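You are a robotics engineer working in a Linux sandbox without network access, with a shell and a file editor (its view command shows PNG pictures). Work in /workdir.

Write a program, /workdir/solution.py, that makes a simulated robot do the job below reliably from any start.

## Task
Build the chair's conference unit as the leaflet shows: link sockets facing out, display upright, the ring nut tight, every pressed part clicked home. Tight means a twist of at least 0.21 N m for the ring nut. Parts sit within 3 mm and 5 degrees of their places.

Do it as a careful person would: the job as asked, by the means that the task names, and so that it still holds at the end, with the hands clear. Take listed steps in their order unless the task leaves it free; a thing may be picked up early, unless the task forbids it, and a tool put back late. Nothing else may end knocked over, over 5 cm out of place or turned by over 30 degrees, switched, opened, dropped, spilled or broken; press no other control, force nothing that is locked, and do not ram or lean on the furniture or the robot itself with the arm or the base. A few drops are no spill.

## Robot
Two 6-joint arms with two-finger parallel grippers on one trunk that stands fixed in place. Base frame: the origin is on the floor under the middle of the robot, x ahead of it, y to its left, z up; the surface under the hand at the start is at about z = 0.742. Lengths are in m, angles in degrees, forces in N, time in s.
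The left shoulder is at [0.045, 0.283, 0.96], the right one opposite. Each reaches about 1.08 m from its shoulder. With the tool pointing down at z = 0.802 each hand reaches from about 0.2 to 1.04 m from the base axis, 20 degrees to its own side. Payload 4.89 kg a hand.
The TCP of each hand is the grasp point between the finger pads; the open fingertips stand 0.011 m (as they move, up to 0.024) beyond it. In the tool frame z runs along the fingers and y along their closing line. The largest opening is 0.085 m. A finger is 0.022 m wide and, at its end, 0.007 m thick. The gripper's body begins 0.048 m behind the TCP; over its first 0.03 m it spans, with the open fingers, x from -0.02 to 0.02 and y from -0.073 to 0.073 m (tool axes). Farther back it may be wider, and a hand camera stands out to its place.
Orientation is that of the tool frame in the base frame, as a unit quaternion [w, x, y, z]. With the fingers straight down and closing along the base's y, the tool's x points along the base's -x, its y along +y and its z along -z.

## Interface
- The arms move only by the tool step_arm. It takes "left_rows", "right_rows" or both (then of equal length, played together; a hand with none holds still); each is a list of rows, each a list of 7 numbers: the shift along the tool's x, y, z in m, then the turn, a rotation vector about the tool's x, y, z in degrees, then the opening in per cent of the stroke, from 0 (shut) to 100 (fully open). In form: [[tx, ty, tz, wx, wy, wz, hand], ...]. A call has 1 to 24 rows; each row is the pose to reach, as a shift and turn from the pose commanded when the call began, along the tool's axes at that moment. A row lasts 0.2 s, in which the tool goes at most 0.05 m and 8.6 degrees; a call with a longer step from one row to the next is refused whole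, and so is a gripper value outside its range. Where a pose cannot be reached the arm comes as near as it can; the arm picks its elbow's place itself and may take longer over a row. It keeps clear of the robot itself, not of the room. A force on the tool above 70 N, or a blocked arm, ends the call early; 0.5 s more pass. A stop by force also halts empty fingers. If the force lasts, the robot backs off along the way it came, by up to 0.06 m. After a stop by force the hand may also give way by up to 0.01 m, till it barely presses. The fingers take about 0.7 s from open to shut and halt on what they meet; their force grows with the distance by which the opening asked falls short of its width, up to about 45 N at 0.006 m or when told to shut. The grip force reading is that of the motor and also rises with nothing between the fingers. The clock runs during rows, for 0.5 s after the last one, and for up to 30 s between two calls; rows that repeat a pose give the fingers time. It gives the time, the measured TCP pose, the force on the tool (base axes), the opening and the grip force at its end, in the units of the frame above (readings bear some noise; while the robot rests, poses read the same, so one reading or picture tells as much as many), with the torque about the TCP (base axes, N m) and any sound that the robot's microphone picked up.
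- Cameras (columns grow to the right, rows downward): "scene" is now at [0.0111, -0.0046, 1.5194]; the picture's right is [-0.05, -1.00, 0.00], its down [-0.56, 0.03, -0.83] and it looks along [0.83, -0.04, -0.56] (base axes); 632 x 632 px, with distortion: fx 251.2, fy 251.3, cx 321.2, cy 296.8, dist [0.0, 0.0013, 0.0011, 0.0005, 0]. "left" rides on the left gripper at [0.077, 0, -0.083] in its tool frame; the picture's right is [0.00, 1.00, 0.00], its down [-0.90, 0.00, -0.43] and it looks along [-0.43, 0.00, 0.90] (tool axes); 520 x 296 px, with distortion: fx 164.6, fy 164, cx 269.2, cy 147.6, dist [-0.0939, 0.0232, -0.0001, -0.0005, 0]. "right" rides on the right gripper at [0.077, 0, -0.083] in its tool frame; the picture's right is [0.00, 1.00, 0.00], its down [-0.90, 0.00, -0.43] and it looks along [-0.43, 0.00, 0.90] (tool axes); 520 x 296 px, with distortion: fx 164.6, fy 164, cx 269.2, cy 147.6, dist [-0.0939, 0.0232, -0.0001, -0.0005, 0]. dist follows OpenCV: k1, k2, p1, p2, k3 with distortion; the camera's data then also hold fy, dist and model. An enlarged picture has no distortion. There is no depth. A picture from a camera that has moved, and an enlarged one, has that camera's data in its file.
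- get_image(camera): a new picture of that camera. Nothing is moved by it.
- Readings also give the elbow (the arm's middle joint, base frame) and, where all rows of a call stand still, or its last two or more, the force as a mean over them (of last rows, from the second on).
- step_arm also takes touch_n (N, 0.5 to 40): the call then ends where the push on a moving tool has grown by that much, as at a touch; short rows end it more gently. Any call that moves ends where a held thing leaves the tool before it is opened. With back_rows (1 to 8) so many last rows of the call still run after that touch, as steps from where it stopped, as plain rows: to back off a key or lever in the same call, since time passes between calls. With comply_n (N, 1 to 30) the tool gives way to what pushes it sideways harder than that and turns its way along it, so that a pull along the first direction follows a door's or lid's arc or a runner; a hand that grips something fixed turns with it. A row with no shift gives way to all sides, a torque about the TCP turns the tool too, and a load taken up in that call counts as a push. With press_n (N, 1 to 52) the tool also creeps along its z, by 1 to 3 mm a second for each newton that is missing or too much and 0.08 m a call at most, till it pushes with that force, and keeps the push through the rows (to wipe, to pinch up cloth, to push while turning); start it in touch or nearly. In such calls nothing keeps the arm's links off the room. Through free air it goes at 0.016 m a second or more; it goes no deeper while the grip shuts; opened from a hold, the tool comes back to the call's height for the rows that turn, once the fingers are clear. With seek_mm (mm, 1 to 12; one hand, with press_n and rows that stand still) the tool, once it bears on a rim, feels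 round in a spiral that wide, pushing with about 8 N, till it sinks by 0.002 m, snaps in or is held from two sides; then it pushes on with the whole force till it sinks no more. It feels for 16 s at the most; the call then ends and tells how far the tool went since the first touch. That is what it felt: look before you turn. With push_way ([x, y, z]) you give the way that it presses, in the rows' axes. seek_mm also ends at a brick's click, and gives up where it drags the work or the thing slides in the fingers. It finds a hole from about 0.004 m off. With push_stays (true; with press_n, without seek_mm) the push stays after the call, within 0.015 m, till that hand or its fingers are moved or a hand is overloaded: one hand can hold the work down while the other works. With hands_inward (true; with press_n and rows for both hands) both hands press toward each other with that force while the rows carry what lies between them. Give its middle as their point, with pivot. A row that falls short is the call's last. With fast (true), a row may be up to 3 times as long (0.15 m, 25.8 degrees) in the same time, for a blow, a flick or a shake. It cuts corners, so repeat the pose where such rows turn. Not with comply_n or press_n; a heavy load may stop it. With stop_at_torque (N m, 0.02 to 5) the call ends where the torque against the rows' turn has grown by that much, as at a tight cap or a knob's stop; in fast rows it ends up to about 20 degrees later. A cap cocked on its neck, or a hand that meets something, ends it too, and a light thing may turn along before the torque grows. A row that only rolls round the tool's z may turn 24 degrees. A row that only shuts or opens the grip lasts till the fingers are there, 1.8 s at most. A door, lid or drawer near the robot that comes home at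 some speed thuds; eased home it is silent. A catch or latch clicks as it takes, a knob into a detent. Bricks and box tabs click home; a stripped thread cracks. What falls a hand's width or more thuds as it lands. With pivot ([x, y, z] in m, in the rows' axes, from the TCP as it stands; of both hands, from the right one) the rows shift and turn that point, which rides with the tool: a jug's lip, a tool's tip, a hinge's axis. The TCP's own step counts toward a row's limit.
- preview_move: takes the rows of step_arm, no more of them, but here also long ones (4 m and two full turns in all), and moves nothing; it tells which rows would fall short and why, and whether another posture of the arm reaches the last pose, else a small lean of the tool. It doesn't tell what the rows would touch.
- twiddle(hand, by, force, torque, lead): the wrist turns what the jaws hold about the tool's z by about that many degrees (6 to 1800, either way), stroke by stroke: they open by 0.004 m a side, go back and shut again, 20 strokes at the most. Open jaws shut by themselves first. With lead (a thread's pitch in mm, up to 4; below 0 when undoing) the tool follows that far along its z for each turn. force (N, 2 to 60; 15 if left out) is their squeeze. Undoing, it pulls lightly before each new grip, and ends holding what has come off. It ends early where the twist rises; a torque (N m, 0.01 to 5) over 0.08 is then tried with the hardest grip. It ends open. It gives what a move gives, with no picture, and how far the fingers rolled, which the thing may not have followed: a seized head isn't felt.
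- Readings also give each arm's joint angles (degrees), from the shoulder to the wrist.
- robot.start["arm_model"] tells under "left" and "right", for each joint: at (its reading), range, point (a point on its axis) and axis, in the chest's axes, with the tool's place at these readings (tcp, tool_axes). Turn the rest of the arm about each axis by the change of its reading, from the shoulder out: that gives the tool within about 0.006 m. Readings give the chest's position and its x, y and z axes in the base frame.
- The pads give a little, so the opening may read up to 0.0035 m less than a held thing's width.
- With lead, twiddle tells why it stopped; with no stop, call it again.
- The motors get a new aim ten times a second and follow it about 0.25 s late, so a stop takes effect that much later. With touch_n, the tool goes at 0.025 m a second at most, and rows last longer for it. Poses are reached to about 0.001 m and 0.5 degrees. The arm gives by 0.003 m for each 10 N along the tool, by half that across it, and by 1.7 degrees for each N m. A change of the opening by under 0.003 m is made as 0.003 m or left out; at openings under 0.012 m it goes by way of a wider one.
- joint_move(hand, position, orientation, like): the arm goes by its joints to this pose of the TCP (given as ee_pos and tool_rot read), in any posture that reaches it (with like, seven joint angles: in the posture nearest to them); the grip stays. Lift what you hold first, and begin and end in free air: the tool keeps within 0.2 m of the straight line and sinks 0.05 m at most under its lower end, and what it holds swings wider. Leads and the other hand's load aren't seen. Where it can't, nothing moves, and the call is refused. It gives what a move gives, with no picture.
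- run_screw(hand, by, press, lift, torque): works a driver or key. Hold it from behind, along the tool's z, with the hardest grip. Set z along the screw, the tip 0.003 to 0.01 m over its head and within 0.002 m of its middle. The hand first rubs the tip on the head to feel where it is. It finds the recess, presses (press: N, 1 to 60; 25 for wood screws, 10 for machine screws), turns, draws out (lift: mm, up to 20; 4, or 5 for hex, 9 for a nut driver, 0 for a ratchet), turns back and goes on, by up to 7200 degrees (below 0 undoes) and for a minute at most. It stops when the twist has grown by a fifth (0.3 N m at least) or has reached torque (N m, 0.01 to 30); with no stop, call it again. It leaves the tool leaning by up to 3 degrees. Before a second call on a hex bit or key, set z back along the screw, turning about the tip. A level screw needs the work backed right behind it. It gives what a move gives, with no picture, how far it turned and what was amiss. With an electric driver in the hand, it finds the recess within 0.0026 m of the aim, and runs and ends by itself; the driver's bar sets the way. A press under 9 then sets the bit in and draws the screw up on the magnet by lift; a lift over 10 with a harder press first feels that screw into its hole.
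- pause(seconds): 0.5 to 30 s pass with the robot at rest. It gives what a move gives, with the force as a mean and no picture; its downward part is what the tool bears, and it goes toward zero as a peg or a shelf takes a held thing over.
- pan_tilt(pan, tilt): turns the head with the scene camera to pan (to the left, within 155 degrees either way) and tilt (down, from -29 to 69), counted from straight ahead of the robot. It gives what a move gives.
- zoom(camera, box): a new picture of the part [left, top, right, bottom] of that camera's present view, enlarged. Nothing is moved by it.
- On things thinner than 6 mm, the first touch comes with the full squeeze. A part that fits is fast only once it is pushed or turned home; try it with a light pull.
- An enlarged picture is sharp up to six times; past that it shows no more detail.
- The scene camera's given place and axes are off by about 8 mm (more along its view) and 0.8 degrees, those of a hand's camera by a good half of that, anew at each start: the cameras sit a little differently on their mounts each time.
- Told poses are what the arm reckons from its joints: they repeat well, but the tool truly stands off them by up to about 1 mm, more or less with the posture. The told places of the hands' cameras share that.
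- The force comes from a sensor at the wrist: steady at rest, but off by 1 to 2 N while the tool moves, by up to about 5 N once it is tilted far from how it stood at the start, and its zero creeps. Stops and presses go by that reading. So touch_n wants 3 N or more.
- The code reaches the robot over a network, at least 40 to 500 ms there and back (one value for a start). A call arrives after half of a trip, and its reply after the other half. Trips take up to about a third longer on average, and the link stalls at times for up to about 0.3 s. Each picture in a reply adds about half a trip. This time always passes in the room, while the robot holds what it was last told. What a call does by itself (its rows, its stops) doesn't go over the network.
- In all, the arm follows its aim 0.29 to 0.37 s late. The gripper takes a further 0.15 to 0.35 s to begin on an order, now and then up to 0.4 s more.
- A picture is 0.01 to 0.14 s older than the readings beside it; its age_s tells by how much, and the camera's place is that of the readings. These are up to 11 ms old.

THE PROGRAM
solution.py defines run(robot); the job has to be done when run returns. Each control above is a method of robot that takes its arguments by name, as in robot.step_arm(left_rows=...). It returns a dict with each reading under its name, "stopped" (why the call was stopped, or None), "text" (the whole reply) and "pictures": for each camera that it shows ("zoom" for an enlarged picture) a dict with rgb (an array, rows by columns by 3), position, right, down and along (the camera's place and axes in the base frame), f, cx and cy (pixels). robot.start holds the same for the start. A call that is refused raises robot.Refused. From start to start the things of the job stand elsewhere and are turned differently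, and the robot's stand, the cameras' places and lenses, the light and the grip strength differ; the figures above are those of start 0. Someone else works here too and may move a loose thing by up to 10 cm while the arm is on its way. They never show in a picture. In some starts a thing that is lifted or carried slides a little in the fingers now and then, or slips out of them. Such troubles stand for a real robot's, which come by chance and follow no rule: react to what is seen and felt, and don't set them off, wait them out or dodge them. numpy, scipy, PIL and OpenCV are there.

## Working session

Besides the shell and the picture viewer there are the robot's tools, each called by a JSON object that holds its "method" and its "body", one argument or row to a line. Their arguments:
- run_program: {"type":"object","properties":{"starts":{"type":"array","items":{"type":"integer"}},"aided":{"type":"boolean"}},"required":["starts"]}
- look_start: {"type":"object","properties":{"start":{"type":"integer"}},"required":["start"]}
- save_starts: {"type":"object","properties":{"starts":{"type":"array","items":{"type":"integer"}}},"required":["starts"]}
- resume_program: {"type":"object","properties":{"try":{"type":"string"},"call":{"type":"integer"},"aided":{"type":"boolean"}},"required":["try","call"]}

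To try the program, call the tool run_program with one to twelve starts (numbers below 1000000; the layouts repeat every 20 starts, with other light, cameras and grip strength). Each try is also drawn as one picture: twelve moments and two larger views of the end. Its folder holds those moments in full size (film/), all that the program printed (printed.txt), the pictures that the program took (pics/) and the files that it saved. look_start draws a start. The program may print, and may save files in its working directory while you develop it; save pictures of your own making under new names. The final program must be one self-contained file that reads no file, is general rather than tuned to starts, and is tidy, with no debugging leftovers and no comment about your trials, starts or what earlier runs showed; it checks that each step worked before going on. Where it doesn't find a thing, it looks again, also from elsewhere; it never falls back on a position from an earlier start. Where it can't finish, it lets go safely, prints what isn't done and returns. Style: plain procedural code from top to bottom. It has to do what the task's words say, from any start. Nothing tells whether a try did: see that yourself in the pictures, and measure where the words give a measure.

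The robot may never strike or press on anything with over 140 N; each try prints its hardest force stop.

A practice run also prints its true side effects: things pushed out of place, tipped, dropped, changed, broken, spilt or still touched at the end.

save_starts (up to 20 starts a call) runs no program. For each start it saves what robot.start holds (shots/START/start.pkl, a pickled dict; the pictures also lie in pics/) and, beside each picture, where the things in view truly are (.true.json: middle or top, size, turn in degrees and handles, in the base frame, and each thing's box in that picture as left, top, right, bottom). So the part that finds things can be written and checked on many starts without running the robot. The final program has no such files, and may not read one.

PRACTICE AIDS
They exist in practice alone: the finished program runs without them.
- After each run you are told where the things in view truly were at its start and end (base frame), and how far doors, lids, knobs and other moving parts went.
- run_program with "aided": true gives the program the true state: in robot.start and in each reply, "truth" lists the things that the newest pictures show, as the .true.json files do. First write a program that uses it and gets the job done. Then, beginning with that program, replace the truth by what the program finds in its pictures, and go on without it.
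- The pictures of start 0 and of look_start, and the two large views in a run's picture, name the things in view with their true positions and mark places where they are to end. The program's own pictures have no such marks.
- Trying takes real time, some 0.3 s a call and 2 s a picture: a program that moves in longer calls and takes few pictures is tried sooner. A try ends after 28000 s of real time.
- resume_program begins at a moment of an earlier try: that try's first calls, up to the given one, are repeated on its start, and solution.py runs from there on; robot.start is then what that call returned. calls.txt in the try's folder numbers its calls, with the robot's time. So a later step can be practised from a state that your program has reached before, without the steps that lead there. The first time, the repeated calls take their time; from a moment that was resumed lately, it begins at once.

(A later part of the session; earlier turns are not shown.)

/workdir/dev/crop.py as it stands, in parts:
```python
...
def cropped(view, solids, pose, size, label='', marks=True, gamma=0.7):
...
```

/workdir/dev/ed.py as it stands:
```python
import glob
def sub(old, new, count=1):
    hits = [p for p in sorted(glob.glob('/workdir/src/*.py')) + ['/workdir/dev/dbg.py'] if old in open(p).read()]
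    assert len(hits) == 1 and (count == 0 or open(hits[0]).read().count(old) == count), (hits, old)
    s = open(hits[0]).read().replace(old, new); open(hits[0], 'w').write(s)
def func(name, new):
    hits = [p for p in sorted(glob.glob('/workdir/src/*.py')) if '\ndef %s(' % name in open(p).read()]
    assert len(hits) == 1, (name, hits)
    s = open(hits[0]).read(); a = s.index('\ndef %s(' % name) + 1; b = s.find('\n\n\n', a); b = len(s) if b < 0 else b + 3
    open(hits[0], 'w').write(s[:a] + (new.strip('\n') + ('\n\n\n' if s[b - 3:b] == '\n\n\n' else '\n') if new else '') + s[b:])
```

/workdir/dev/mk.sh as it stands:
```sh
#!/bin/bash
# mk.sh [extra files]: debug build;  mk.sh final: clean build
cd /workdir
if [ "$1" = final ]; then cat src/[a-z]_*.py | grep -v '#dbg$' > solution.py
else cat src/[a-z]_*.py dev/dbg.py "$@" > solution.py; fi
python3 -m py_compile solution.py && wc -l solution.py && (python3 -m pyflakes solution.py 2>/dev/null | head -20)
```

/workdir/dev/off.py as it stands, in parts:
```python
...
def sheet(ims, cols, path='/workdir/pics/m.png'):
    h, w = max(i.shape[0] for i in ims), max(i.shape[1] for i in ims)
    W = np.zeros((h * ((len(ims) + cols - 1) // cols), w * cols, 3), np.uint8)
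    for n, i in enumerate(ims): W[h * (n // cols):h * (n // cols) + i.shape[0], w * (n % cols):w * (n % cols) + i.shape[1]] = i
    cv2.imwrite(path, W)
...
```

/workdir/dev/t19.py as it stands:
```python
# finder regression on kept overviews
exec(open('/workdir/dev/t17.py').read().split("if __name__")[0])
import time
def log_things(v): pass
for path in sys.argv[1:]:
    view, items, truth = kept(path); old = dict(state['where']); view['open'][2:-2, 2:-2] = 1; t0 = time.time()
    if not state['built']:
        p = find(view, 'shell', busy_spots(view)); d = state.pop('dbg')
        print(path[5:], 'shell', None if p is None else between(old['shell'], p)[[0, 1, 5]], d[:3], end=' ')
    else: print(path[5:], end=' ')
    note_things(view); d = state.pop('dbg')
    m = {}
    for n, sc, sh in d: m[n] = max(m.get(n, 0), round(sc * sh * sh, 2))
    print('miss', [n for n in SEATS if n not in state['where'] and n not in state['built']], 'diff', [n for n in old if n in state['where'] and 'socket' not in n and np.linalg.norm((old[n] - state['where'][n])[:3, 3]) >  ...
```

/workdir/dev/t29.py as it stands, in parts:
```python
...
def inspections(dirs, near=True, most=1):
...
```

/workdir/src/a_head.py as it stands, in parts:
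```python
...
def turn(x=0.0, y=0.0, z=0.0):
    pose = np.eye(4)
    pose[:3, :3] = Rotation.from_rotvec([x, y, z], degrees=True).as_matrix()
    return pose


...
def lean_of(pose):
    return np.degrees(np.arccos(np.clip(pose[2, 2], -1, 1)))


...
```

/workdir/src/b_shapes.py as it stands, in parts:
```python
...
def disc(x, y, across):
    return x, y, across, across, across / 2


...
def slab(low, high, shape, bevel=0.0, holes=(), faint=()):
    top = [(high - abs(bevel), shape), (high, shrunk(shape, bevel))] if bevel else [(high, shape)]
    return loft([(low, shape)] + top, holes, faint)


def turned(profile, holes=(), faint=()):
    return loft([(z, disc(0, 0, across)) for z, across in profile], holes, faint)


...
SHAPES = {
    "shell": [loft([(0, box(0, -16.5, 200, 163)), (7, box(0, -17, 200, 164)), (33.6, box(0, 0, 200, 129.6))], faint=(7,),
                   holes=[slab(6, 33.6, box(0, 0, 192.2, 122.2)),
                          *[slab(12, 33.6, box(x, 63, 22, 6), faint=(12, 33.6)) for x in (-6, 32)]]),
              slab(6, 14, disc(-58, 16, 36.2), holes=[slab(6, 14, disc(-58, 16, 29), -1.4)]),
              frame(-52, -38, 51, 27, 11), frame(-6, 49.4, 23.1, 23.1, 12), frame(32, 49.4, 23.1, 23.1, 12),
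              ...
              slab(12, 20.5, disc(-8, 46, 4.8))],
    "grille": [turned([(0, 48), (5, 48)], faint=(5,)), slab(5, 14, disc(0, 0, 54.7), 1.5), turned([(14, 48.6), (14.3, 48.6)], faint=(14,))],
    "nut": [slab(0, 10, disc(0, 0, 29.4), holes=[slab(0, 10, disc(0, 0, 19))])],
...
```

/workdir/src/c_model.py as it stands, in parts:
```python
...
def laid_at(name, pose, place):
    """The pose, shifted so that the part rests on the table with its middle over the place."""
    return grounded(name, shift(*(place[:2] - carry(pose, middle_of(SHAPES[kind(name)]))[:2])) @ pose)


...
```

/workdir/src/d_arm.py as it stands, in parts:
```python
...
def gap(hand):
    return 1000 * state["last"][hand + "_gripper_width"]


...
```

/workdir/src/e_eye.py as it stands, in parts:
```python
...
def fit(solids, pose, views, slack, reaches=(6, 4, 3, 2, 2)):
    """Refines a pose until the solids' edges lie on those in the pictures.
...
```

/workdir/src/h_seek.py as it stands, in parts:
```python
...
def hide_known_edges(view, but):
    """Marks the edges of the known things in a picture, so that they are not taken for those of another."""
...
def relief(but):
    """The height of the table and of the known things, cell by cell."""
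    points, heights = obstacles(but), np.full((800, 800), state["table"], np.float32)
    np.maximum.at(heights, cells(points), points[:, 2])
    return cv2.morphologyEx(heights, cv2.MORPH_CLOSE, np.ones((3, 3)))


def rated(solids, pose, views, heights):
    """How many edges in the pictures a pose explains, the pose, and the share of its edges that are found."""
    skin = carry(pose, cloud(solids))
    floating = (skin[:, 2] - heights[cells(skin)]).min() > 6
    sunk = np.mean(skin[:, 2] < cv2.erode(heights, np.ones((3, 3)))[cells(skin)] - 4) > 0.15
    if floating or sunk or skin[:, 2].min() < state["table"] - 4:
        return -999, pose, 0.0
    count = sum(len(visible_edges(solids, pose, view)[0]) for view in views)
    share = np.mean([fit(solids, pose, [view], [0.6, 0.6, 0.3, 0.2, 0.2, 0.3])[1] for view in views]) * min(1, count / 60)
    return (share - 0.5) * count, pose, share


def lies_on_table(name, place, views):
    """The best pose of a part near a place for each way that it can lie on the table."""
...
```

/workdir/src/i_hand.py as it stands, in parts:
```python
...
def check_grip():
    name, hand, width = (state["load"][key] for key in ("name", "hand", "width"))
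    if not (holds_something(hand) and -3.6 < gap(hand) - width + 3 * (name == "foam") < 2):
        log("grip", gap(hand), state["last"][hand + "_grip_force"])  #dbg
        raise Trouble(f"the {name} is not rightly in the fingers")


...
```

View /workdir/pics/m.png

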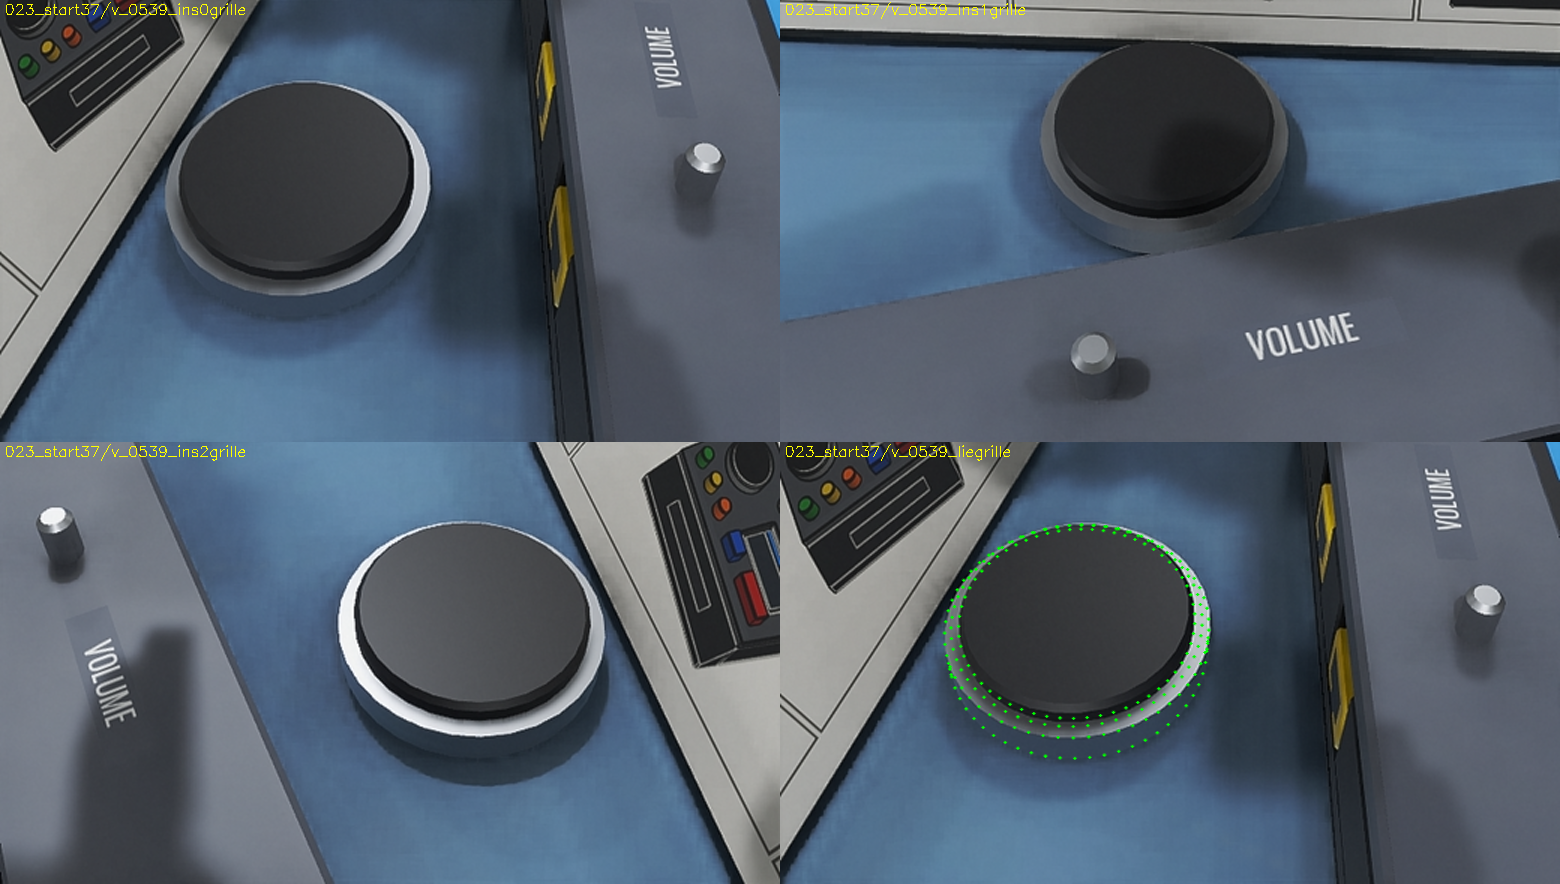

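```bash
cd /workdir; export OMP_NUM_THREADS=1 OPENBLAS_NUM_THREADS=1; cat > dev/t31.py <<'EOF'
import sys
exec(open('/workdir/dev/t29.py').read())
exec(open('/workdir/dev/crop.py').read().split("\n", 2)[2])
os.environ['ONLY'] = 'grille'
for d, name, place, views, c, tilt in inspections(['/workdir/runs/023_start37']):
    for v in views: hide_known_edges(v, name)
    heights = relief(name)
    print([(round(lean_of(p)), round(m), round(s, 2)) for m, p, s in (rated(SHAPES['grille'], p, views, heights) for p in lies_on_table(name, place, views))])
    start = laid_at(name, turn(x=180), c); res = []
    for d0 in (44, 45, 46, 47):
      for d1 in (48, 48.6, 49.4):
        for zc in (1, 1.5, 2):
          for z5 in (4.5, 5, 5.5):
            S = [turned([(0, d0), (zc, d1), (z5, d1)]), slab(z5, 14, disc(0, 0, 54.7), 1.5), turned([(14, 48.6), (14.3, 48.6)], faint=(14,))]
            p, s = fit(S, start, views, [2, 2, .3, .5, .5, 0], (4, 3, 2, 2))
            res.append((round(s, 3), d0, d1, zc, z5, round(p[2, 3], 1), S, p))
    res.sort(key=lambda r: -r[0])
    for r in res[:8]: print(r[:6], rated(r[6], r[7], views, heights)[::2])
    sheet([cropped(v, res[0][6], res[0][7], 500, d) for v in views], 3)
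EOF
python3 dev/t31.py
```

```text
[(0, 14, np.float64(0.52)), (0, 14, np.float64(0.52)), (90, -112, np.float64(0.24)), (90, -149, np.float64(0.21)), (180, 68, np.float64(0.66)), (180, 68, np.float64(0.66))]
(0.847, 46, 48, 1.5, 5, np.float64(755.8)) (np.float64(241.55428231438916), np.float64(0.8739230376383733))
(0.843, 46, 48, 1.5, 4.5, np.float64(755.6)) (np.float64(253.38211894340878), np.float64(0.8815995767220012))
(0.842, 46, 48, 1, 4.5, np.float64(755.5)) (np.float64(268.0050382614019), np.float64(0.8780042852770126))
(0.842, 46, 48.6, 1.5, 4.5, np.float64(755.7)) (np.float64(273.3288047368078), np.float64(0.8972802394430346))
(0.836, 46, 48.6, 1, 4.5, np.float64(755.6)) (np.float64(266.3621195579684), np.float64(0.886032057330389))
(0.83, 46, 48.6, 1.5, 5, np.float64(755.9)) (np.float64(260.9656089458956), np.float64(0.8912527870253307))
(0.826, 46, 48, 2, 5, np.float64(755.8)) (np.float64(239.6608887571909), np.float64(0.8733035650423534))
(0.819, 46, 48.6, 2, 5, np.float64(756.0)) (np.float64(243.00569381598788), np.float64(0.874430961195667))
```

View /workdir/pics/m.png

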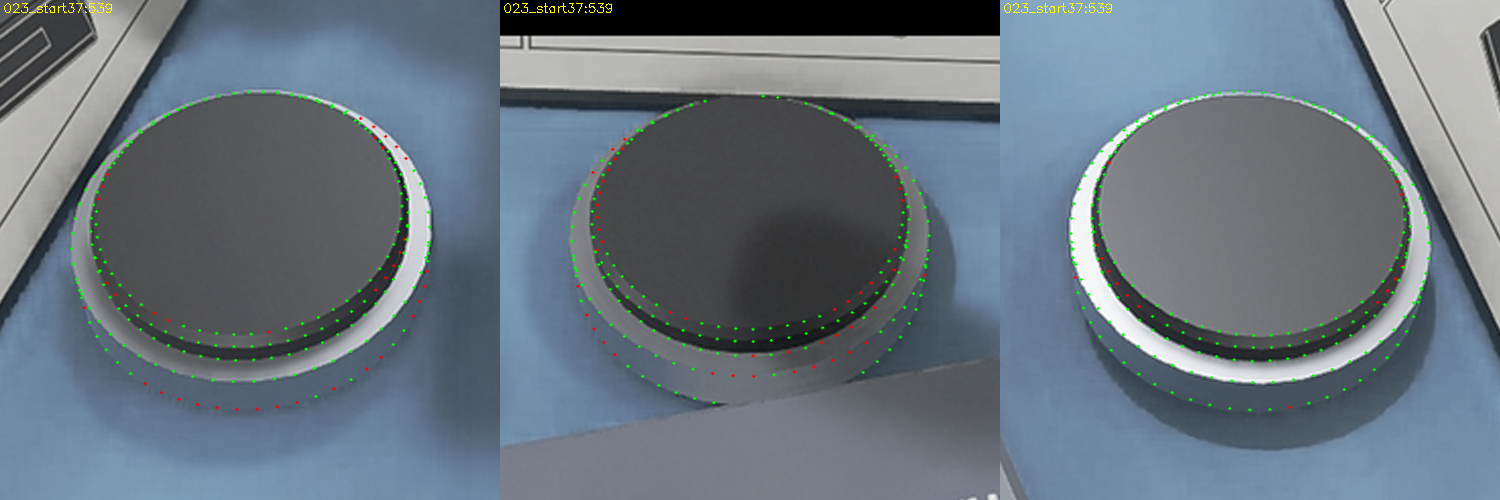

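```bash
cd /workdir; export OMP_NUM_THREADS=1 OPENBLAS_NUM_THREADS=1; cp -r src old/src_023; python3 - <<'EOF'
exec(open('dev/ed.py').read())
sub('''    "grille": [turned([(0, 48), (5, 48)], faint=(5,)), slab(5, 14, disc(0, 0, 54.7), 1.5), turned([(14, 48.6), (14.3, 48.6)], faint=(14,))],''',
'''    "grille": [turned([(0, 46), (1.5, 48.6), (5, 48.6)]), slab(5, 14, disc(0, 0, 54.7), 1.5),
               turned([(14, 48.6), (14.3, 48.6)], faint=(14,))],''')
sub('''-3.6 < gap(hand) - width + 3 * (name == "foam") < 2''', '''-3.6 - 3 * (name == "foam") < gap(hand) - width < 2''')
sub('''state["table"] - 4:''', '''state["table"] - 3:''')
EOF
cat src/f_find.py; (ONLY=grille python3 dev/t29.py runs/01[89]_* runs/02* 2>&1 | tail -20) & python3 dev/t19.py runs/020_*/v_00[45]*things.pkl 2>&1 | tail -12 | cut -c1-200; wait
```

```text
# ---------------------------------------------------------------- finding things on the mat

MAT = np.array([140, 175, 205], np.float32)
# Ranges of hue, saturation and value, in a picture that is balanced so that the mat has its colour above.
COLOURS = {
    "mat": ((195, 222), (0.2, 0.6), (45, 250)),
    "red": ((-20, 11), (0.35, 1), (70, 400)),
    "orange": ((12, 40), (0.2, 1), (90, 400)),
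    "yellow": ((42, 80), (0.2, 1), (90, 400)),
    "green": ((100, 160), (0.2, 1), (50, 400)),
    "blue": ((213, 235), (0.6, 1), (130, 400)),
    "cyan": ((180, 214), (0.22, 1), (170, 400)),
    "slate": ((219, 245), (0.12, 0.5), (60, 170)),
    "black": ((-60, 300), (0, 1), (0, 48)),
    "dark": ((-60, 300), (0, 0.3), (0, 105)),
    "dim": ((-60, 300), (0, 0.6), (0, 150)),
    "dull": ((-60, 300), (0, 0.25), (0, 150)),
    "grey": ((-60, 300), (0, 0.21), (70, 215)),
    "steel": ((-60, 300), (0, 0.2), (40, 400)),
    "metal": ((-60, 300), (0, 0.18), (80, 400)),
    "pale": ((-60, 300), (0, 0.18), (140, 400)),
    "cream": ((-60, 300), (0, 0.28), (140, 400)),
    "white": ((-60, 300), (0, 0.18), (205, 400)),
}
# What each thing looks like: colours along shapes at given heights.
LOOKS = {
    "shell": [("dull", 20, box(0, -82, 185, 22)), ("pale", 6, box(12, -6, 68, 22))],
    "cover": [("grey", 12, box(0, 0, 186, 116)), ("mat", 4, disc(-58, 16, 16)), ("mat", 4, box(40, 4, 50, 14)),
              ("pale", 17, box(64, -41, 24, 0))],
    "leaflet": [("dark", 20, box(152, -19, 70, 0)), ("pale", 12, box(-45, -23, 280, 0)), ("pale", 30, box(-195, -13, 20, 0)),
                ("mat", 0, box(0, -42, 400, 0))],
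    "board": [("green", 2, box(0, -15, 91, 41)), ("pale", 4.5, box(26, -22, 14, 8)), ("cream", 11, box(0, 14, 30, 0))],
    "gooseneck": [("red", 10, box(95, 0, 6, 6)), ("dark", 10, box(0, 0, 160, 0)), ("dark", 10, box(-102, 0, 24, 10))],
    "display": [("dull", 14, box(0, -5, 68, 24)), ("cyan", 14, box(0, 14, 56, 0)), ("dim", 14, box(0, 19.3, 30, 0))],
    "driver": [("dark", 29, disc(0, 0, 35)), ("metal", 26, disc(0, 0, 4))],
    "grille": [("slate", 14, disc(0, 0, 8)), ("dim", 14, disc(0, 0, 38))],
    "foam": [("black", 28, disc(0, 0, 16)), ("black", 12, disc(0, 0, 16))],
    "red key": [("red", 12, box(0, 0, 38, 12))],
    "blue key": [("blue", 12, box(0, 0, 19, 13))],
    "orange key": [("orange", 10, disc(0, 0, 10))],
    "yellow key": [("yellow", 10, disc(0, 0, 10))],
    "green key": [("green", 10, disc(0, 0, 10))],
    "socket": [("yellow", 20, box(0, 13.5, 15, 0)), ("steel", 20, box(0, 0, 15, 15))],
    "ballast": [("steel", 22, box(0, 0, 41, 19)), ("steel", 22, box(0, 0, 30, 0))],
    "knob": [("white", 15, disc(0, 0, 4)), ("white", 15, disc(0, 0, 13))],
    "nut": [("steel", 10, disc(0, 0, 24))],
}


def coloured(view, colour):
    """The pixels of a picture that have the colour and are not hidden."""
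    if "hsv" not in view:
        hue, saturation, value = cv2.split(cv2.cvtColor(view["smooth"], cv2.COLOR_RGB2HSV))
        bluish = view["smooth"][(np.abs(hue - 205) < 25) & (saturation > 0.12) & (value > 0.8 * np.median(value))]
        view["hsv"] = cv2.cvtColor(view["smooth"] * (MAT / np.median(bluish, axis=0) if len(bluish) else 1), cv2.COLOR_RGB2HSV)
        view["hsv"][..., 0] = (view["hsv"][..., 0] + 60) % 360 - 60
    if colour not in view:
        view[colour] = cv2.inRange(view["hsv"], *np.array(COLOURS[colour], float).T.copy()) // 255
    return view[colour] & view["open"]


def likeness(view, name, spots, yaw):
    """Between 0 and 1, how well the colours fit the thing's lying at each spot, with the mat around it."""
    def shows(mask, which, points):
        offsets = (points @ (eye(view).T @ turn(z=yaw))[:3, :3].T).astype(np.float32)
        x, y, z = (seen[which, k, None] + offsets[:, k] for k in range(3))
        u = np.clip(x / z * view["f"] + float(view["centre"][0] + 0.5), 0, mask.shape[1] - 1).astype(np.int32)
        v = np.clip(y / z * view["f"] + float(view["centre"][1] + 0.5), 0, mask.shape[0] - 1).astype(np.int32)
        return mask.take(v * mask.shape[1] + u)

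    seen = local(eye(view), spots).astype(np.float32)
    score = np.ones(len(spots))
    for colour, z, shape in LOOKS[kind(name)]:
        points = rim(z, shape)[:, :3]
        which = np.flatnonzero(score > 0.15)
        score[which] *= 0.1 + 0.9 * shows(coloured(view, colour), which, points[::len(points) // 14]).mean(axis=1)
    if name != "leaflet":
        corners = carry(resting(name), hull_points(SHAPES[kind(name)]))
        low, high = corners.min(axis=0), corners.max(axis=0)
        size = (high - low)[:2] + 8 + 0.05 * (high - low).max()
        ring = rim(0, box(*(low + high)[:2] / 2, *size, size[0] / 2 if name in ROUND else 0))[::2, :3]
        free = 2 * coloured(view, "mat") + (1 - view["open"])
        which = np.flatnonzero(score > 0.15)
        score[which] *= np.maximum(shows(free, which, ring), shows(free, which, ring + high[2] * UP)).mean(axis=1) ** 2 / 4
    return np.where(score > 0.15, score, 0)


def settle_on_table(name, pose, views, span, step, yaws):
    """Refines the pose of a thing on the table by its edges; also gives the share of them that were found."""
    solids, turns = SHAPES[kind(name)], name not in ROUND or abs(pose[2, 2]) < 0.9
    pose = sweep(solids, pose, views, (span, span, 0), step, yaws if turns else (0,))
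    return fit(solids, pose, views, [4, 4, 0, 0, 0, 5 * turns], (3, 2, 2) if views[0]["camera"] == "scene" else (6, 4, 3, 2, 2))


def mat_area(view):
    """The pixels within the mat's outline."""
    outlines, _ = cv2.findContours(cv2.erode(coloured(view, "mat"), np.ones((3, 3))), cv2.RETR_EXTERNAL, cv2.CHAIN_APPROX_SIMPLE)
    area = np.zeros_like(view["open"])
    if outlines:
        cv2.fillConvexPoly(area, cv2.convexHull(max(outlines, key=cv2.contourArea)), 1)
    return area


def busy_spots(view):
    """Points of the table, 2 mm apart, that lie within the mat's outline and do not show the bare mat."""
    busy = mat_area(view)
    spots = np.stack(np.meshgrid(np.arange(300, 1300, 2), np.arange(-900, 1000, 2), state["table"]), axis=-1).reshape(-1, 3)
    spots = spots[pixel_values(busy, project(view, spots + 40 * UP)) > 0]
    busy &= cv2.dilate(cv2.erode(view["open"] - coloured(view, "mat"), np.ones((2, 2))), np.ones((17, 17)))
    return spots[pixel_values(busy, project(view, spots + 10 * UP)) > 0]


def find(view, name, spots):
    """The likeliest pose of a thing at one of the spots, or None where nothing looks like it."""
    corners = carry(resting(name), hull_points(SHAPES[kind(name)]))
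    radius = np.hypot(*corners.T[:2]).max()
    spots = spots[pixel_values(view["open"], project(view, spots + 0.8 * min(corners[:, 2].max(), 25) * UP)) > 0]
    coarse = 8 if np.ptp(corners[:, 1]) > 100 else 4 if radius > 50 else 2
    spots = spots[(spots[:, :2] % coarse == 0).all(axis=1) & (within_reach(spots) | (name == "leaflet"))]
    spacing = np.clip(350 / radius, 3, 12)
    yaws = [-90] if name in ROUND else np.arange(-180, 0 if name in TWO_WAY else 180, spacing)
    scores = np.array([likeness(view, name, spots, yaw) for yaw in yaws], np.float32)
    best, best_merit = None, 0.15 if name in ("shell", "leaflet") else 0.28
    for _ in range(20):
        if scores.max(initial=0) <= best_merit:
            break
        i, j = np.unravel_index(scores.argmax(), scores.shape)
        turns = np.arange(-90, 90, 6) if name in TWO_WAY else spacing * np.arange(-1.5, 1.6, 0.5)
        pose = upright(*spots[j, :2], yaws[i]) @ resting(name)
        if name in ("shell", "cover"):
            pose = sweep(SHAPES[name], pose, [view], (30, 30, 0), 3, np.arange(-15, 16, 2.5))
        pose, share = settle_on_table(name, pose, [view], coarse + 3, 1.2, turns)
        state.setdefault("dbg", []).append((name, round(float(scores[i, j]), 2), round(share, 2)))  #dbg
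        if scores[i, j] * share ** 2 > best_merit:
            best, best_merit = pose, scores[i, j] * share ** 2
        scores[:, np.linalg.norm(spots - spots[j], axis=1) < min(radius, 25)] = 0
    return best


def find_all(view, names):
    """Poses of those of the named things that the picture shows; each one found hides its place from the later ones."""
    spots, found = busy_spots(view), {}
    for name in sorted(names, key=lambda name: list(LOOKS).index(kind(name))):
        pose = find(view, name, spots)
        if pose is not None:
            found[name] = pose
            for solid in SHAPES[kind(name)]:
                hide(view, carry(pose, hull_points([solid])))
    return found


020_start63/v_0048_things.pkl shell [-0.01  0.03 -0.07] [('shell', 1.0, 0.85), ('shell', 0.82, 0.46), ('shell', 0.8, 0.85)] miss [] diff [] [('grille', 0.66), ('orange key', 0.74)] drv 0.86 3s
020_start68/v_0052_things.pkl shell [-0.11  0.02 -0.18] [('shell', 0.97, 0.83), ('shell', 0.73, 0.82)] Traceback (most recent call last):
  File "/workdir/dev/t19.py", line 11, in <module>
    note_things(view); d = state.pop('dbg')
    ~~~~~~~~~~~^^^^^^
  File "<string>", line 988, in note_things
  File "<string>", line 1364, in changed
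ValueError: operands could not be broadcast together with shapes (966,2443,3) (965,2441,3) 
    lies [(11, 786, 0.94, 185), (11, 786, 0.94, 185), (11, 786, 0.94, 183), (11, 786, 0.93, 183)]
021_start25:338 grille place off [-14.92  12.65  -1.21] err [0.54 0.38 1.13] lean 11 11 share 0.94 16 s
    lies [(0, 785, 0.85, 149), (0, 785, 0.85, 148), (0, 785, 0.84, 147), (0, 785, 0.84, 146)]
022_start32:463 grille place off [-1.66  3.3  -0.87] err [-0.12  0.01  0.78] lean 0 0 share 0.85 17 s
    lies [(33, 754, 0.91, 206), (33, 754, 0.9, 206), (33, 754, 0.9, 205), (33, 754, 0.9, 205)]
022_start33:426 grille place off [ 0.44  2.52 -9.94] err [0.31 1.29 0.36] lean 33 34 share 0.91 18 s
    lies [(0, 781, 0.93, 193), (0, 781, 0.93, 192), (0, 781, 0.92, 192), (0, 781, 0.92, 188)]
023_start28:686 grille place off [-1.64  0.12 -7.41] err [-0.98  0.52  0.14] lean 0 0 share 0.93 16 s
    lies [(180, 756, 0.89, 262), (180, 756, 0.89, 262), (0, 742, 0.52, 10), (0, 742, 0.52, 10)]
023_start37:539 grille place off [-16.34  -0.27   1.72] err [-0.39 -0.1  -0.28] lean 180 180 share 0.89 2 s
```

```bash
cd /workdir; export OMP_NUM_THREADS=1 OPENBLAS_NUM_THREADS=1; diff -r src old/src_023 | grep -c '^[<>]'; sed -i "s/    note_things(view); d = state.pop('dbg')/    state.pop('first sight', None); note_things(view); d = state.pop('dbg')/" dev/t19.py; python3 dev/t19.py runs/02[0-3]_*/v_00[45]*things.pkl 2>&1 | sed 's/shell \[.*\] miss/miss/' | tail -32 | cut -c1-170; bash dev/mk.sh; grep -c harness solution.py
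```

```text
7
020_start63/v_0048_things.pkl miss [] diff [] [('grille', 0.66), ('orange key', 0.74)] drv 0.86 3s
020_start68/v_0052_things.pkl miss [] diff [] [('red key', 0.59), ('leaflet', 0.62)] drv 0.83 5s
020_start71/v_0052_things.pkl miss [] diff [] [('red key', 0.61), ('blue key', 0.66)] drv 0.86 3s
020_start72/v_0051_things.pkl miss [] diff [] [('grille', 0.62), ('red key', 0.66)] drv 0.9 3s
020_start76/v_0053_things.pkl miss [] diff [] [('leaflet', 0.59), ('gooseneck', 0.72)] drv 0.9 3s
020_start80/v_0053_things.pkl miss [] diff [] [('leaflet', 0.59), ('red key', 0.66)] drv 0.79 3s
020_start86/v_0052_things.pkl miss [] diff [] [('gooseneck', 0.61), ('red key', 0.61)] drv 0.72 3s
021_start20/v_0052_things.pkl miss [] diff [] [('leaflet', 0.61), ('grille', 0.64)] drv 0.77 3s
021_start22/v_0050_things.pkl miss [] diff [] [('grille', 0.66), ('red key', 0.71)] drv 0.79 4s
021_start24/v_0050_things.pkl miss [] diff [] [('leaflet', 0.37), ('ballast', 0.55)] drv 0.77 8s
021_start25/v_0053_things.pkl miss [] diff [] [('red key', 0.59), ('ballast', 0.64)] drv 0.86 4s
021_start26/v_0048_things.pkl miss [] diff [] [('red key', 0.61), ('gooseneck', 0.63)] drv 0.83 4s
021_start27/v_0052_things.pkl miss [] diff [] [('grille', 0.56), ('red key', 0.62)] drv 0.85 3s
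021_start29/v_0052_things.pkl miss [] diff [] [('red key', 0.53), ('leaflet', 0.71)] drv 0.75 3s
022_start30/v_0052_things.pkl miss [] diff [] [('ballast', 0.55), ('grille', 0.64)] drv 0.7 4s
022_start31/v_0052_things.pkl miss [] diff [] [('red key', 0.59), ('blue key', 0.61)] drv 0.83 3s
022_start35/v_0050_things.pkl miss [] diff [] [('red key', 0.62), ('blue key', 0.67)] drv 0.86 4s
022_start38/v_0052_things.pkl miss [] diff [] [('leaflet', 0.6), ('grille', 0.69)] drv 0.83 9s
023_start23/v_0052_things.pkl miss [] diff [] [('grille', 0.67), ('yellow key', 0.69)] drv 0.86 3s
023_start28/v_0052_things.pkl miss [] diff [] [('red key', 0.58), ('leaflet', 0.64)] drv 0.85 3s
023_start34/v_0052_things.pkl miss [] diff [] [('green key', 0.69), ('red key', 0.72)] drv 0.85 3s
023_start36/v_0049_things.pkl miss [] diff [] [('red key', 0.58), ('gooseneck', 0.68)] drv 0.79 3s
023_start39/v_0053_things.pkl miss [] diff [] [('leaflet', 0.59), ('red key', 0.59)] drv 0.74 3s
1874 solution.py
0
```

{"method": "run_program", "body": {
  "starts": [100,101,102,103,104,105,106,107],
  "aided": false
}}

```text
start 100: the program ran to its end; ended at 882 s after 520 calls; force stops 0; side effects: none; picture: runs/024_start100/film.png
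truly, at the start (base frame, m): unit shell middle [0.84, 0.028, 0.768], turned -115.0 degrees; steel ballast middle [0.975, -0.168, 0.753], turned -73.0 degrees; main board middle [0.691, 0.267, 0.751], turned -108.0 degrees; link socket block middle [0.887, -0.222, 0.752], turned -95.0 degrees; link socket block middle [0.85, -0.329, 0.752], turned -107.0 degrees; loudspeaker driver middle [1.014, -0.321, 0.757], turned -77.0 degrees; top cover middle [0.93, 0.293, 0.753], turned -97.0 degrees; display module middle [0.807, 0.339, 0.749], turned -60.0 degrees; ring nut middle [0.908, -0.165, 0.747], turned -98.0 degrees; speaker grille middle [0.812, -0.223, 0.749], turned -92.0 degrees; green vote key middle [0.666, -0.139, 0.748], turned -123.0 degrees; yellow vote key middle [0.707, -0.211, 0.748], turned -105.0 degrees; orange vote key middle [0.853, -0.159, 0.748], turned -126.0 degrees; blue priority key middle [0.759, -0.286, 0.748], turned -59.0 degrees; red talk key middle [0.677, -0.347, 0.748], turned -142.0 degrees; volume knob middle [0.81, -0.16, 0.75], turned -130.0 degrees
truly, at the end (base frame, m): unit shell middle [0.84, 0.028, 0.768], turned -116.0 degrees; main board middle [0.822, -0.008, 0.764], turned -115.0 degrees; link socket block middle [0.887, -0.03, 0.758], turned -115.0 degrees; link socket block middle [0.904, 0.004, 0.758], turned -118.0 degrees; loudspeaker driver middle [0.894, 0.065, 0.763], turned -57.0 degrees; top cover middle [0.854, 0.021, 0.782], turned -116.0 degrees; display module middle [0.841, -0.017, 0.774], turned -116.0 degrees; ring nut middle [0.862, -0.065, 0.789], turned -101.0 degrees; speaker grille middle [0.894, 0.066, 0.787], turned -78.0 degrees; green vote key middle [0.852, 0.111, 0.79], turned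 -103.0 degrees; yellow vote key middle [0.84, 0.085, 0.79], turned -71.0 degrees; orange vote key middle [0.828, 0.06, 0.791], turned -122.0 degrees; blue priority key middle [0.811, 0.026, 0.79], turned -116.0 degrees; red talk key middle [0.79, -0.019, 0.79], turned -115.0 degrees; volume knob middle [0.899, 0.008, 0.792], turned -126.0 degrees; short gooseneck middle [0.862, -0.065, 0.914], turned -160.0 degrees
The conference unit is built.
t=882 calls=520 cpu=26

start 101: the program ran to its end; ended at 978 s after 581 calls; force stops 0; side effects: none; picture: runs/024_start101/film.png
truly, at the start (base frame, m): unit shell middle [0.866, 0.076, 0.768], turned -102.0 degrees; steel ballast middle [0.983, -0.109, 0.753], turned -74.0 degrees; main board middle [0.819, 0.267, 0.751], turned -105.0 degrees; link socket block middle [0.983, -0.183, 0.752], turned -119.0 degrees; link socket block middle [0.936, -0.251, 0.752], turned -97.0 degrees; loudspeaker driver middle [0.91, -0.353, 0.757], turned -125.0 degrees; top cover middle [1.037, 0.32, 0.753], turned -95.0 degrees; display module middle [0.793, 0.395, 0.749], turned -100.0 degrees; ring nut middle [0.891, -0.082, 0.747], turned -65.0 degrees; speaker grille middle [0.861, -0.152, 0.749], turned -87.0 degrees; green vote key middle [0.793, -0.064, 0.748], turned -114.0 degrees; yellow vote key middle [0.876, -0.224, 0.748], turned -99.0 degrees; orange vote key middle [0.804, -0.141, 0.748], turned -72.0 degrees; blue priority key middle [0.736, -0.201, 0.748], turned -64.0 degrees; red talk key middle [0.651, -0.217, 0.748], turned -99.0 degrees; volume knob middle [0.881, -0.279, 0.75], turned -61.0 degrees
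truly, at the end (base frame, m): unit shell middle [0.866, 0.076, 0.768], turned -102.0 degrees; steel ballast middle [0.856, 0.13, 0.759], turned -102.0 degrees; main board middle [0.858, 0.037, 0.764], turned -102.0 degrees; link socket block middle [0.926, 0.031, 0.758], turned -103.0 degrees; link socket block middle [0.934, 0.067, 0.758], turned -105.0 degrees; loudspeaker driver middle [0.91, 0.126, 0.763], turned -92.0 degrees; top cover middle [0.882, 0.073, 0.782], turned -102.0 degrees; display module middle [0.878, 0.032, 0.774], turned -102.0 degrees; ring nut middle [0.91, -0.009, 0.789], turned -68.0 degrees; speaker grille middle [0.91, 0.126, 0.787], turned -69.0 degrees; green vote key middle [0.859, 0.159, 0.79], turned -66.0 degrees; yellow vote key middle [0.853, 0.132, 0.791], turned -51.0 degrees; orange vote key middle [0.847, 0.105, 0.79], turned -69.0 degrees; blue priority key middle [0.839, 0.068, 0.791], turned -102.0 degrees; red talk key middle [0.829, 0.019, 0.791], turned -102.0 degrees; volume knob middle [0.929, 0.071, 0.792], turned -28.0 degrees
Trouble: the display has slid in the fingers
The conference unit is built.
t=978 calls=581 cpu=42

start 102: the program ran to its end; ended at 1121 s after 683 calls; force stops 0; side effects: none; picture: runs/024_start102/film.png
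truly, at the start (base frame, m): unit shell middle [0.833, 0.138, 0.768], turned -101.0 degrees; steel ballast middle [0.925, -0.029, 0.753], turned -57.0 degrees; main board middle [0.698, 0.334, 0.751], turned -91.0 degrees; link socket block middle [0.828, -0.107, 0.752], turned -109.0 degrees; link socket block middle [0.9, -0.2, 0.752], turned -98.0 degrees; loudspeaker driver middle [1.01, -0.265, 0.757], turned -128.0 degrees; top cover middle [0.883, 0.419, 0.753], turned -85.0 degrees; display module middle [0.693, 0.472, 0.749], turned -115.0 degrees; ring nut middle [0.831, -0.01, 0.747], turned -86.0 degrees; speaker grille middle [0.714, -0.104, 0.749], turned -108.0 degrees; green vote key middle [0.724, -0.019, 0.748], turned -125.0 degrees; yellow vote key middle [0.648, -0.125, 0.748], turned -93.0 degrees; orange vote key middle [0.789, -0.039, 0.748], turned -111.0 degrees; blue priority key middle [0.798, -0.223, 0.748], turned -99.0 degrees; red talk key middle [0.696, -0.179, 0.748], turned -78.0 degrees; volume knob middle [0.887, -0.095, 0.75], turned -86.0 degrees
truly, at the end (base frame, m): unit shell middle [0.833, 0.139, 0.768], turned -101.0 degrees; steel ballast middle [0.821, 0.192, 0.759], turned -101.0 degrees; main board middle [0.825, 0.099, 0.764], turned -101.0 degrees; link socket block middle [0.901, 0.131, 0.758], turned -103.0 degrees; link socket block middle [0.893, 0.094, 0.758], turned -101.0 degrees; loudspeaker driver middle [0.876, 0.189, 0.763], turned -93.0 degrees; top cover middle [0.849, 0.135, 0.782], turned -101.0 degrees; display module middle [0.846, 0.095, 0.774], turned -102.0 degrees; ring nut middle [0.879, 0.054, 0.789], turned -23.0 degrees; speaker grille middle [0.876, 0.189, 0.787], turned -89.0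 degrees; green vote key middle [0.824, 0.221, 0.79], turned -45.0 degrees; yellow vote key middle [0.819, 0.194, 0.79], turned -11.0 degrees; orange vote key middle [0.813, 0.166, 0.79], turned -92.0 degrees; blue priority key middle [0.806, 0.129, 0.79], turned -101.0 degrees; red talk key middle [0.797, 0.08, 0.79], turned -101.0 degrees; volume knob middle [0.896, 0.134, 0.792], turned -69.0 degrees
Trouble: the knob has slid in the fingers
Trouble: the blue key has slid in the fingers
SLIP yellow key [ 649.2 -124.9  839.8]
Trouble: the left arm was stopped: stopped in row 4 (left hand): the held thing left the tool; the commanded 
SLIP gooseneck [654.1  48.7 840.1]
Trouble: the left arm was stopped: stopped in row 4 (left hand): the held thing left the tool; the commanded 
The conference unit is built.
t=1121 calls=683 cpu=68

start 103: the program ran to its end; ended at 1173 s after 656 calls; force stops 0; side effects: none; picture: runs/024_start103/film.png
truly, at the start (base frame, m): unit shell middle [0.85, 0.062, 0.768], turned -99.0 degrees; steel ballast middle [0.982, -0.169, 0.753], turned -55.0 degrees; main board middle [0.775, 0.244, 0.751], turned -100.0 degrees; link socket block middle [0.941, -0.247, 0.752], turned -110.0 degrees; link socket block middle [0.963, -0.326, 0.752], turned -127.0 degrees; loudspeaker driver middle [1.036, -0.268, 0.757], turned -80.0 degrees; top cover middle [1.02, 0.292, 0.753], turned -83.0 degrees; display module middle [0.756, 0.361, 0.749], turned -85.0 degrees; ring nut middle [0.871, -0.149, 0.747], turned -66.0 degrees; speaker grille middle [0.869, -0.223, 0.749], turned -101.0 degrees; green vote key middle [0.7, -0.179, 0.748], turned -72.0 degrees; yellow vote key middle [0.812, -0.182, 0.748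], turned -104.0 degrees; orange vote key middle [0.9, -0.075, 0.748], turned -73.0 degrees; blue priority key middle [0.733, -0.221, 0.748], turned -79.0 degrees; red talk key middle [0.638, -0.314, 0.748], turned -65.0 degrees; volume knob middle [0.877, -0.313, 0.75], turned -87.0 degrees
truly, at the end (base frame, m): unit shell middle [0.85, 0.061, 0.768], turned -99.0 degrees; main board middle [0.843, 0.021, 0.764], turned -100.0 degrees; link socket block middle [0.918, 0.056, 0.758], turned -100.0 degrees; top cover middle [0.866, 0.058, 0.782], turned -99.0 degrees; display module middle [0.863, 0.018, 0.774], turned -99.0 degrees; ring nut middle [0.897, -0.022, 0.789], turned -69.0 degrees; speaker grille middle [0.891, 0.113, 0.787], turned -65.0 degrees; green vote key middle [0.838, 0.144, 0.791], turned -51.0 degrees; yellow vote key middle [0.834, 0.116, 0.79], turned -68.0 degrees; orange vote key middle [0.829, 0.089, 0.791], turned -113.0 degrees; blue priority key middle [0.823, 0.051, 0.791], turned -100.0 degrees; red talk key middle [0.815, 0.002, 0.79], turned -99.0 degrees; volume knob middle [0.912, 0.059, 0.792], turned -55.0 degrees; short gooseneck middle [0.897, -0.022, 0.914], turned -159.0 degrees; foam windshield middle [0.897, -0.022, 1.037], turned -90.0 degrees
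Trouble: the socket 1 is not rightly in the fingers
Trouble: the socket 1 has slid in the fingers
SLIP cover [1029.7  311.   846.2]
Trouble: the left arm was stopped: stopped in row 4 (left hand): the held thing left the tool; the commanded 
SLIP knob [ 872.4 -312.6  851.5]
Trouble: the right arm was stopped: stopped in row 5 (right hand): the held thing left the tool; the commande
The conference unit is built.
t=1173 calls=656 cpu=71

start 104: the program ran to its end; ended at 939 s after 584 calls; force stops 0; side effects: none; picture: runs/024_start104/film.png
truly, at the start (base frame, m): unit shell middle [0.856, 0.142, 0.768], turned -83.0 degrees; steel ballast middle [0.907, -0.055, 0.753], turned -91.0 degrees; main board middle [0.751, 0.338, 0.751], turned -109.0 degrees; link socket block middle [0.922, -0.113, 0.752], turned -82.0 degrees; link socket block middle [0.928, -0.171, 0.752], turned -116.0 degrees; loudspeaker driver middle [0.959, -0.25, 0.757], turned -106.0 degrees; top cover middle [0.964, 0.407, 0.753], turned -90.0 degrees; display module middle [0.842, 0.501, 0.749], turned -113.0 degrees; ring nut middle [0.816, -0.023, 0.747], turned -83.0 degrees; speaker grille middle [0.84, -0.111, 0.749], turned -93.0 degrees; green vote key middle [0.701, -0.093, 0.748], turned -115.0 degrees; yellow vote key middle [0.771, -0.138, 0.748], turned -115.0 degrees; orange vote key middle [0.753, 0.006, 0.748], turned -99.0 degrees; blue priority key middle [0.819, -0.171, 0.748], turned -66.0 degrees; red talk key middle [0.702, -0.147, 0.748], turned -74.0 degrees; volume knob middle [0.903, -0.246, 0.75], turned -69.0 degrees
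truly, at the end (base frame, m): unit shell middle [0.856, 0.142, 0.768], turned -83.0 degrees; main board middle [0.86, 0.102, 0.764], turned -83.0 degrees; link socket block middle [0.927, 0.119, 0.758], turned -83.0 degrees; loudspeaker driver middle [0.881, 0.204, 0.763], turned -65.0 degrees; top cover middle [0.872, 0.144, 0.782], turned -82.0 degrees; display module middle [0.881, 0.105, 0.774], turned -82.0 degrees; ring nut middle [0.925, 0.077, 0.789], turned -97.0 degrees; speaker grille middle [0.88, 0.204, 0.787], turned -70.0 degrees; green vote key middle [0.821, 0.218, 0.79], turned -138.0 degrees; yellow vote key middle [0.824, 0.19, 0.791], turned -138.0 degrees; orange vote key middle [0.828, 0.163, 0.791], turned -92.0 degrees; blue priority key middle [0.833, 0.125, 0.79], turned -83.0 degrees; red talk key middle [0.84, 0.075, 0.79], turned -82.0 degrees; volume knob middle [0.916, 0.158, 0.792], turned -31.0 degrees; short gooseneck middle [0.925, 0.077, 0.914], turned -158.0 degrees; foam windshield middle [0.925, 0.077, 1.037], turned -51.0 degrees
Trouble: the driver is not rightly in the fingers
SLIP gooseneck [678.8  42.1 849.6]
Trouble: the left arm was stopped: stopped in row 4 (left hand): the held thing left the tool; the commanded 
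The conference unit is built.
t=939 calls=584 cpu=50

start 105: the program ran to its end; ended at 1329 s after 684 calls; force stops 0; side effects: none; picture: runs/024_start105/film.png
truly, at the start (base frame, m): unit shell middle [0.806, 0.095, 0.768], turned -92.0 degrees; steel ballast middle [0.922, -0.006, 0.753], turned -77.0 degrees; main board middle [0.736, 0.32, 0.751], turned -89.0 degrees; link socket block middle [0.992, -0.024, 0.752], turned -41.0 degrees; link socket block middle [0.899, -0.075, 0.752], turned -124.0 degrees; loudspeaker driver middle [0.923, -0.272, 0.757], turned -93.0 degrees; top cover middle [0.905, 0.348, 0.753], turned -99.0 degrees; display module middle [0.669, 0.468, 0.749], turned -115.0 degrees; ring nut middle [0.814, -0.057, 0.747], turned -79.0 degrees; speaker grille middle [0.844, -0.152, 0.749], turned -94.0 degrees; green vote key middle [0.688, -0.055, 0.748], turned -72.0 degrees; yellow vote key middle [0.695, -0.1, 0.748], turned -82.0 degrees; orange vote key middle [0.767, -0.066, 0.748], turned -71.0 degrees; blue priority key middle [0.713, -0.194, 0.748], turned -121.0 degrees; red talk key middle [0.702, -0.25, 0.748], turned -101.0 degrees; volume knob middle [0.911, -0.147, 0.75], turned -81.0 degrees
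truly, at the end (base frame, m): unit shell middle [0.806, 0.095, 0.768], turned -92.0 degrees; steel ballast middle [0.786, 0.146, 0.759], turned -93.0 degrees; main board middle [0.805, 0.055, 0.764], turned -92.0 degrees; link socket block middle [0.874, 0.099, 0.758], turned -92.0 degrees; loudspeaker driver middle [0.84, 0.152, 0.763], turned -36.0 degrees; top cover middle [0.822, 0.094, 0.782], turned -92.0 degrees; display module middle [0.826, 0.055, 0.774], turned -92.0 degrees; ring nut middle [0.864, 0.019, 0.789], turned -44.0 degrees; speaker grille middle [0.841, 0.151, 0.787], turned -65.0 degrees; green vote key middle [0.785, 0.176, 0.791], turned -29.0 degrees; yellow vote key middle [0.783, 0.148, 0.791], turned -38.0 degrees; orange vote key middle [0.782, 0.12, 0.79], turned -47.0 degrees; blue priority key middle [0.781, 0.082, 0.791], turned -92.0 degrees; red talk key middle [0.779, 0.032, 0.79], turned -92.0 degrees; volume knob middle [0.869, 0.1, 0.792], turned -68.0 degrees; short gooseneck middle [0.864, 0.019, 0.914], turned -167.0 degrees
Trouble: the driver is not rightly in the fingers
Trouble: the socket 1 has slid in the fingers
SLIP display [700.7 299.1 850.3]
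Trouble: the left arm was stopped: stopped in row 5 (left hand): the held thing left the tool; the commanded 
SLIP None [ 824.6 -298.5  780.3]
Trouble: the foam is not rightly in the fingers
The conference unit is built.
t=1329 calls=684 cpu=87

start 106: the program ran to its end; ended at 1070 s after 636 calls; force stops 0; side effects: none; picture: runs/024_start106/film.png
truly, at the start (base frame, m): unit shell middle [0.846, 0.057, 0.768], turned -111.0 degrees; steel ballast middle [0.953, -0.137, 0.753], turned -118.0 degrees; main board middle [0.77, 0.275, 0.751], turned -88.0 degrees; link socket block middle [1.0, -0.227, 0.752], turned -93.0 degrees; link socket block middle [0.934, -0.204, 0.752], turned -95.0 degrees; loudspeaker driver middle [0.967, -0.331, 0.757], turned -75.0 degrees; top cover middle [0.942, 0.317, 0.753], turned -91.0 degrees; display module middle [0.734, 0.403, 0.749], turned -72.0 degrees; ring nut middle [0.866, -0.128, 0.747], turned -75.0 degrees; speaker grille middle [0.843, -0.19, 0.749], turned -93.0 degrees; green vote key middle [0.706, -0.154, 0.748], turned -68.0 degrees; yellow vote key middle [0.778, -0.252, 0.748], turned -92.0 degrees; orange vote key middle [0.798, -0.106, 0.748], turned -94.0 degrees; blue priority key middle [0.723, -0.207, 0.748], turned -59.0 degrees; red talk key middle [0.882, -0.265, 0.748], turned -80.0 degrees; volume knob middle [0.81, -0.292, 0.75], turned -90.0 degrees
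truly, at the end (base frame, m): unit shell middle [0.893, 0.013, 0.768], turned -110.0 degrees; main board middle [0.879, -0.025, 0.764], turned -110.0 degrees; top cover middle [0.908, 0.008, 0.782], turned -110.0 degrees; display module middle [0.898, -0.032, 0.774], turned -110.0 degrees; ring nut middle [0.924, -0.077, 0.789], turned -86.0 degrees; speaker grille middle [0.943, 0.057, 0.787], turned -68.0 degrees; green vote key middle [0.897, 0.097, 0.791], turned -13.0 degrees; yellow vote key middle [0.887, 0.071, 0.791], turned -52.0 degrees; orange vote key middle [0.878, 0.044, 0.79], turned -84.0 degrees; blue priority key middle [0.865, 0.009, 0.79], turned -110.0 degrees; red talk key middle [0.848, -0.038, 0.79], turned -110.0 degrees; volume knob middle [0.954, 0.0, 0.792], turned -50.0 degrees; short gooseneck middle [0.924, -0.077, 0.914], turned 160.0 degrees; foam windshield middle [0.924, -0.077, 1.037], turned -43.0 degrees
Trouble: the views of the shell do not agree
SLIP cover [910.  154.7 850.4]
Trouble: the left arm was stopped: stopped in row 5 (left hand): the held thing left the tool; the commanded 
Trouble: the blue key has slid in the fingers
The conference unit is built.
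t=1070 calls=636 cpu=55

start 107: the program ran to its end; ended at 873 s after 527 calls; force stops 0; side effects: none; picture: runs/024_start107/film.png
truly, at the start (base frame, m): unit shell middle [0.825, 0.383, 0.768], turned -82.0 degrees; steel ballast middle [0.931, 0.219, 0.753], turned -44.0 degrees; main board middle [0.627, 0.536, 0.751], turned -49.0 degrees; link socket block middle [0.988, 0.168, 0.752], turned -68.0 degrees; link socket block middle [0.897, 0.112, 0.752], turned -110.0 degrees; loudspeaker driver middle [0.957, -0.007, 0.757], turned -78.0 degrees; top cover middle [0.777, 0.629, 0.753], turned -73.0 degrees; display module middle [0.529, 0.654, 0.749], turned -99.0 degrees; ring nut middle [0.858, 0.205, 0.747], turned -63.0 degrees; speaker grille middle [0.827, 0.131, 0.749], turned -74.0 degrees; green vote key middle [0.8, 0.197, 0.748], turned -46.0 degrees; yellow vote key middle [0.739, 0.099, 0.748], turned -65.0 degrees; orange vote key middle [0.727, 0.18, 0.748], turned -88.0 degrees; blue priority key middle [0.803, -0.007, 0.748], turned -79.0 degrees; red talk key middle [0.763, -0.016, 0.748], turned -74.0 degrees; volume knob middle [0.833, 0.038, 0.75], turned -54.0 degrees
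truly, at the end (base frame, m): unit shell middle [0.825, 0.384, 0.768], turned -82.0 degrees; main board middle [0.83, 0.344, 0.764], turned -82.0 degrees; link socket block middle [0.891, 0.398, 0.758], turned -82.0 degrees; loudspeaker driver middle [0.849, 0.445, 0.763], turned -25.0 degrees; top cover middle [0.841, 0.386, 0.782], turned -82.0 degrees; display module middle [0.85, 0.347, 0.774], turned -82.0 degrees; ring nut middle [0.894, 0.318, 0.789], turned -62.0 degrees; speaker grille middle [0.849, 0.446, 0.787], turned -52.0 degrees; green vote key middle [0.789, 0.46, 0.79], turned 21.0 degrees; yellow vote key middle [0.793, 0.432, 0.79], turned 17.0 degrees; orange vote key middle [0.797, 0.404, 0.791], turned -65.0 degrees; blue priority key middle [0.802, 0.367, 0.79], turned -83.0 degrees; red talk key middle [0.808, 0.317, 0.79], turned -82.0 degrees; volume knob middle [0.885, 0.4, 0.792], turned -31.0 degrees; short gooseneck middle [0.894, 0.318, 0.914], turned -172.0 degrees; foam windshield middle [0.894, 0.318, 1.037], turned -53.0 degrees
The conference unit is built.
t=873 calls=527 cpu=25
```

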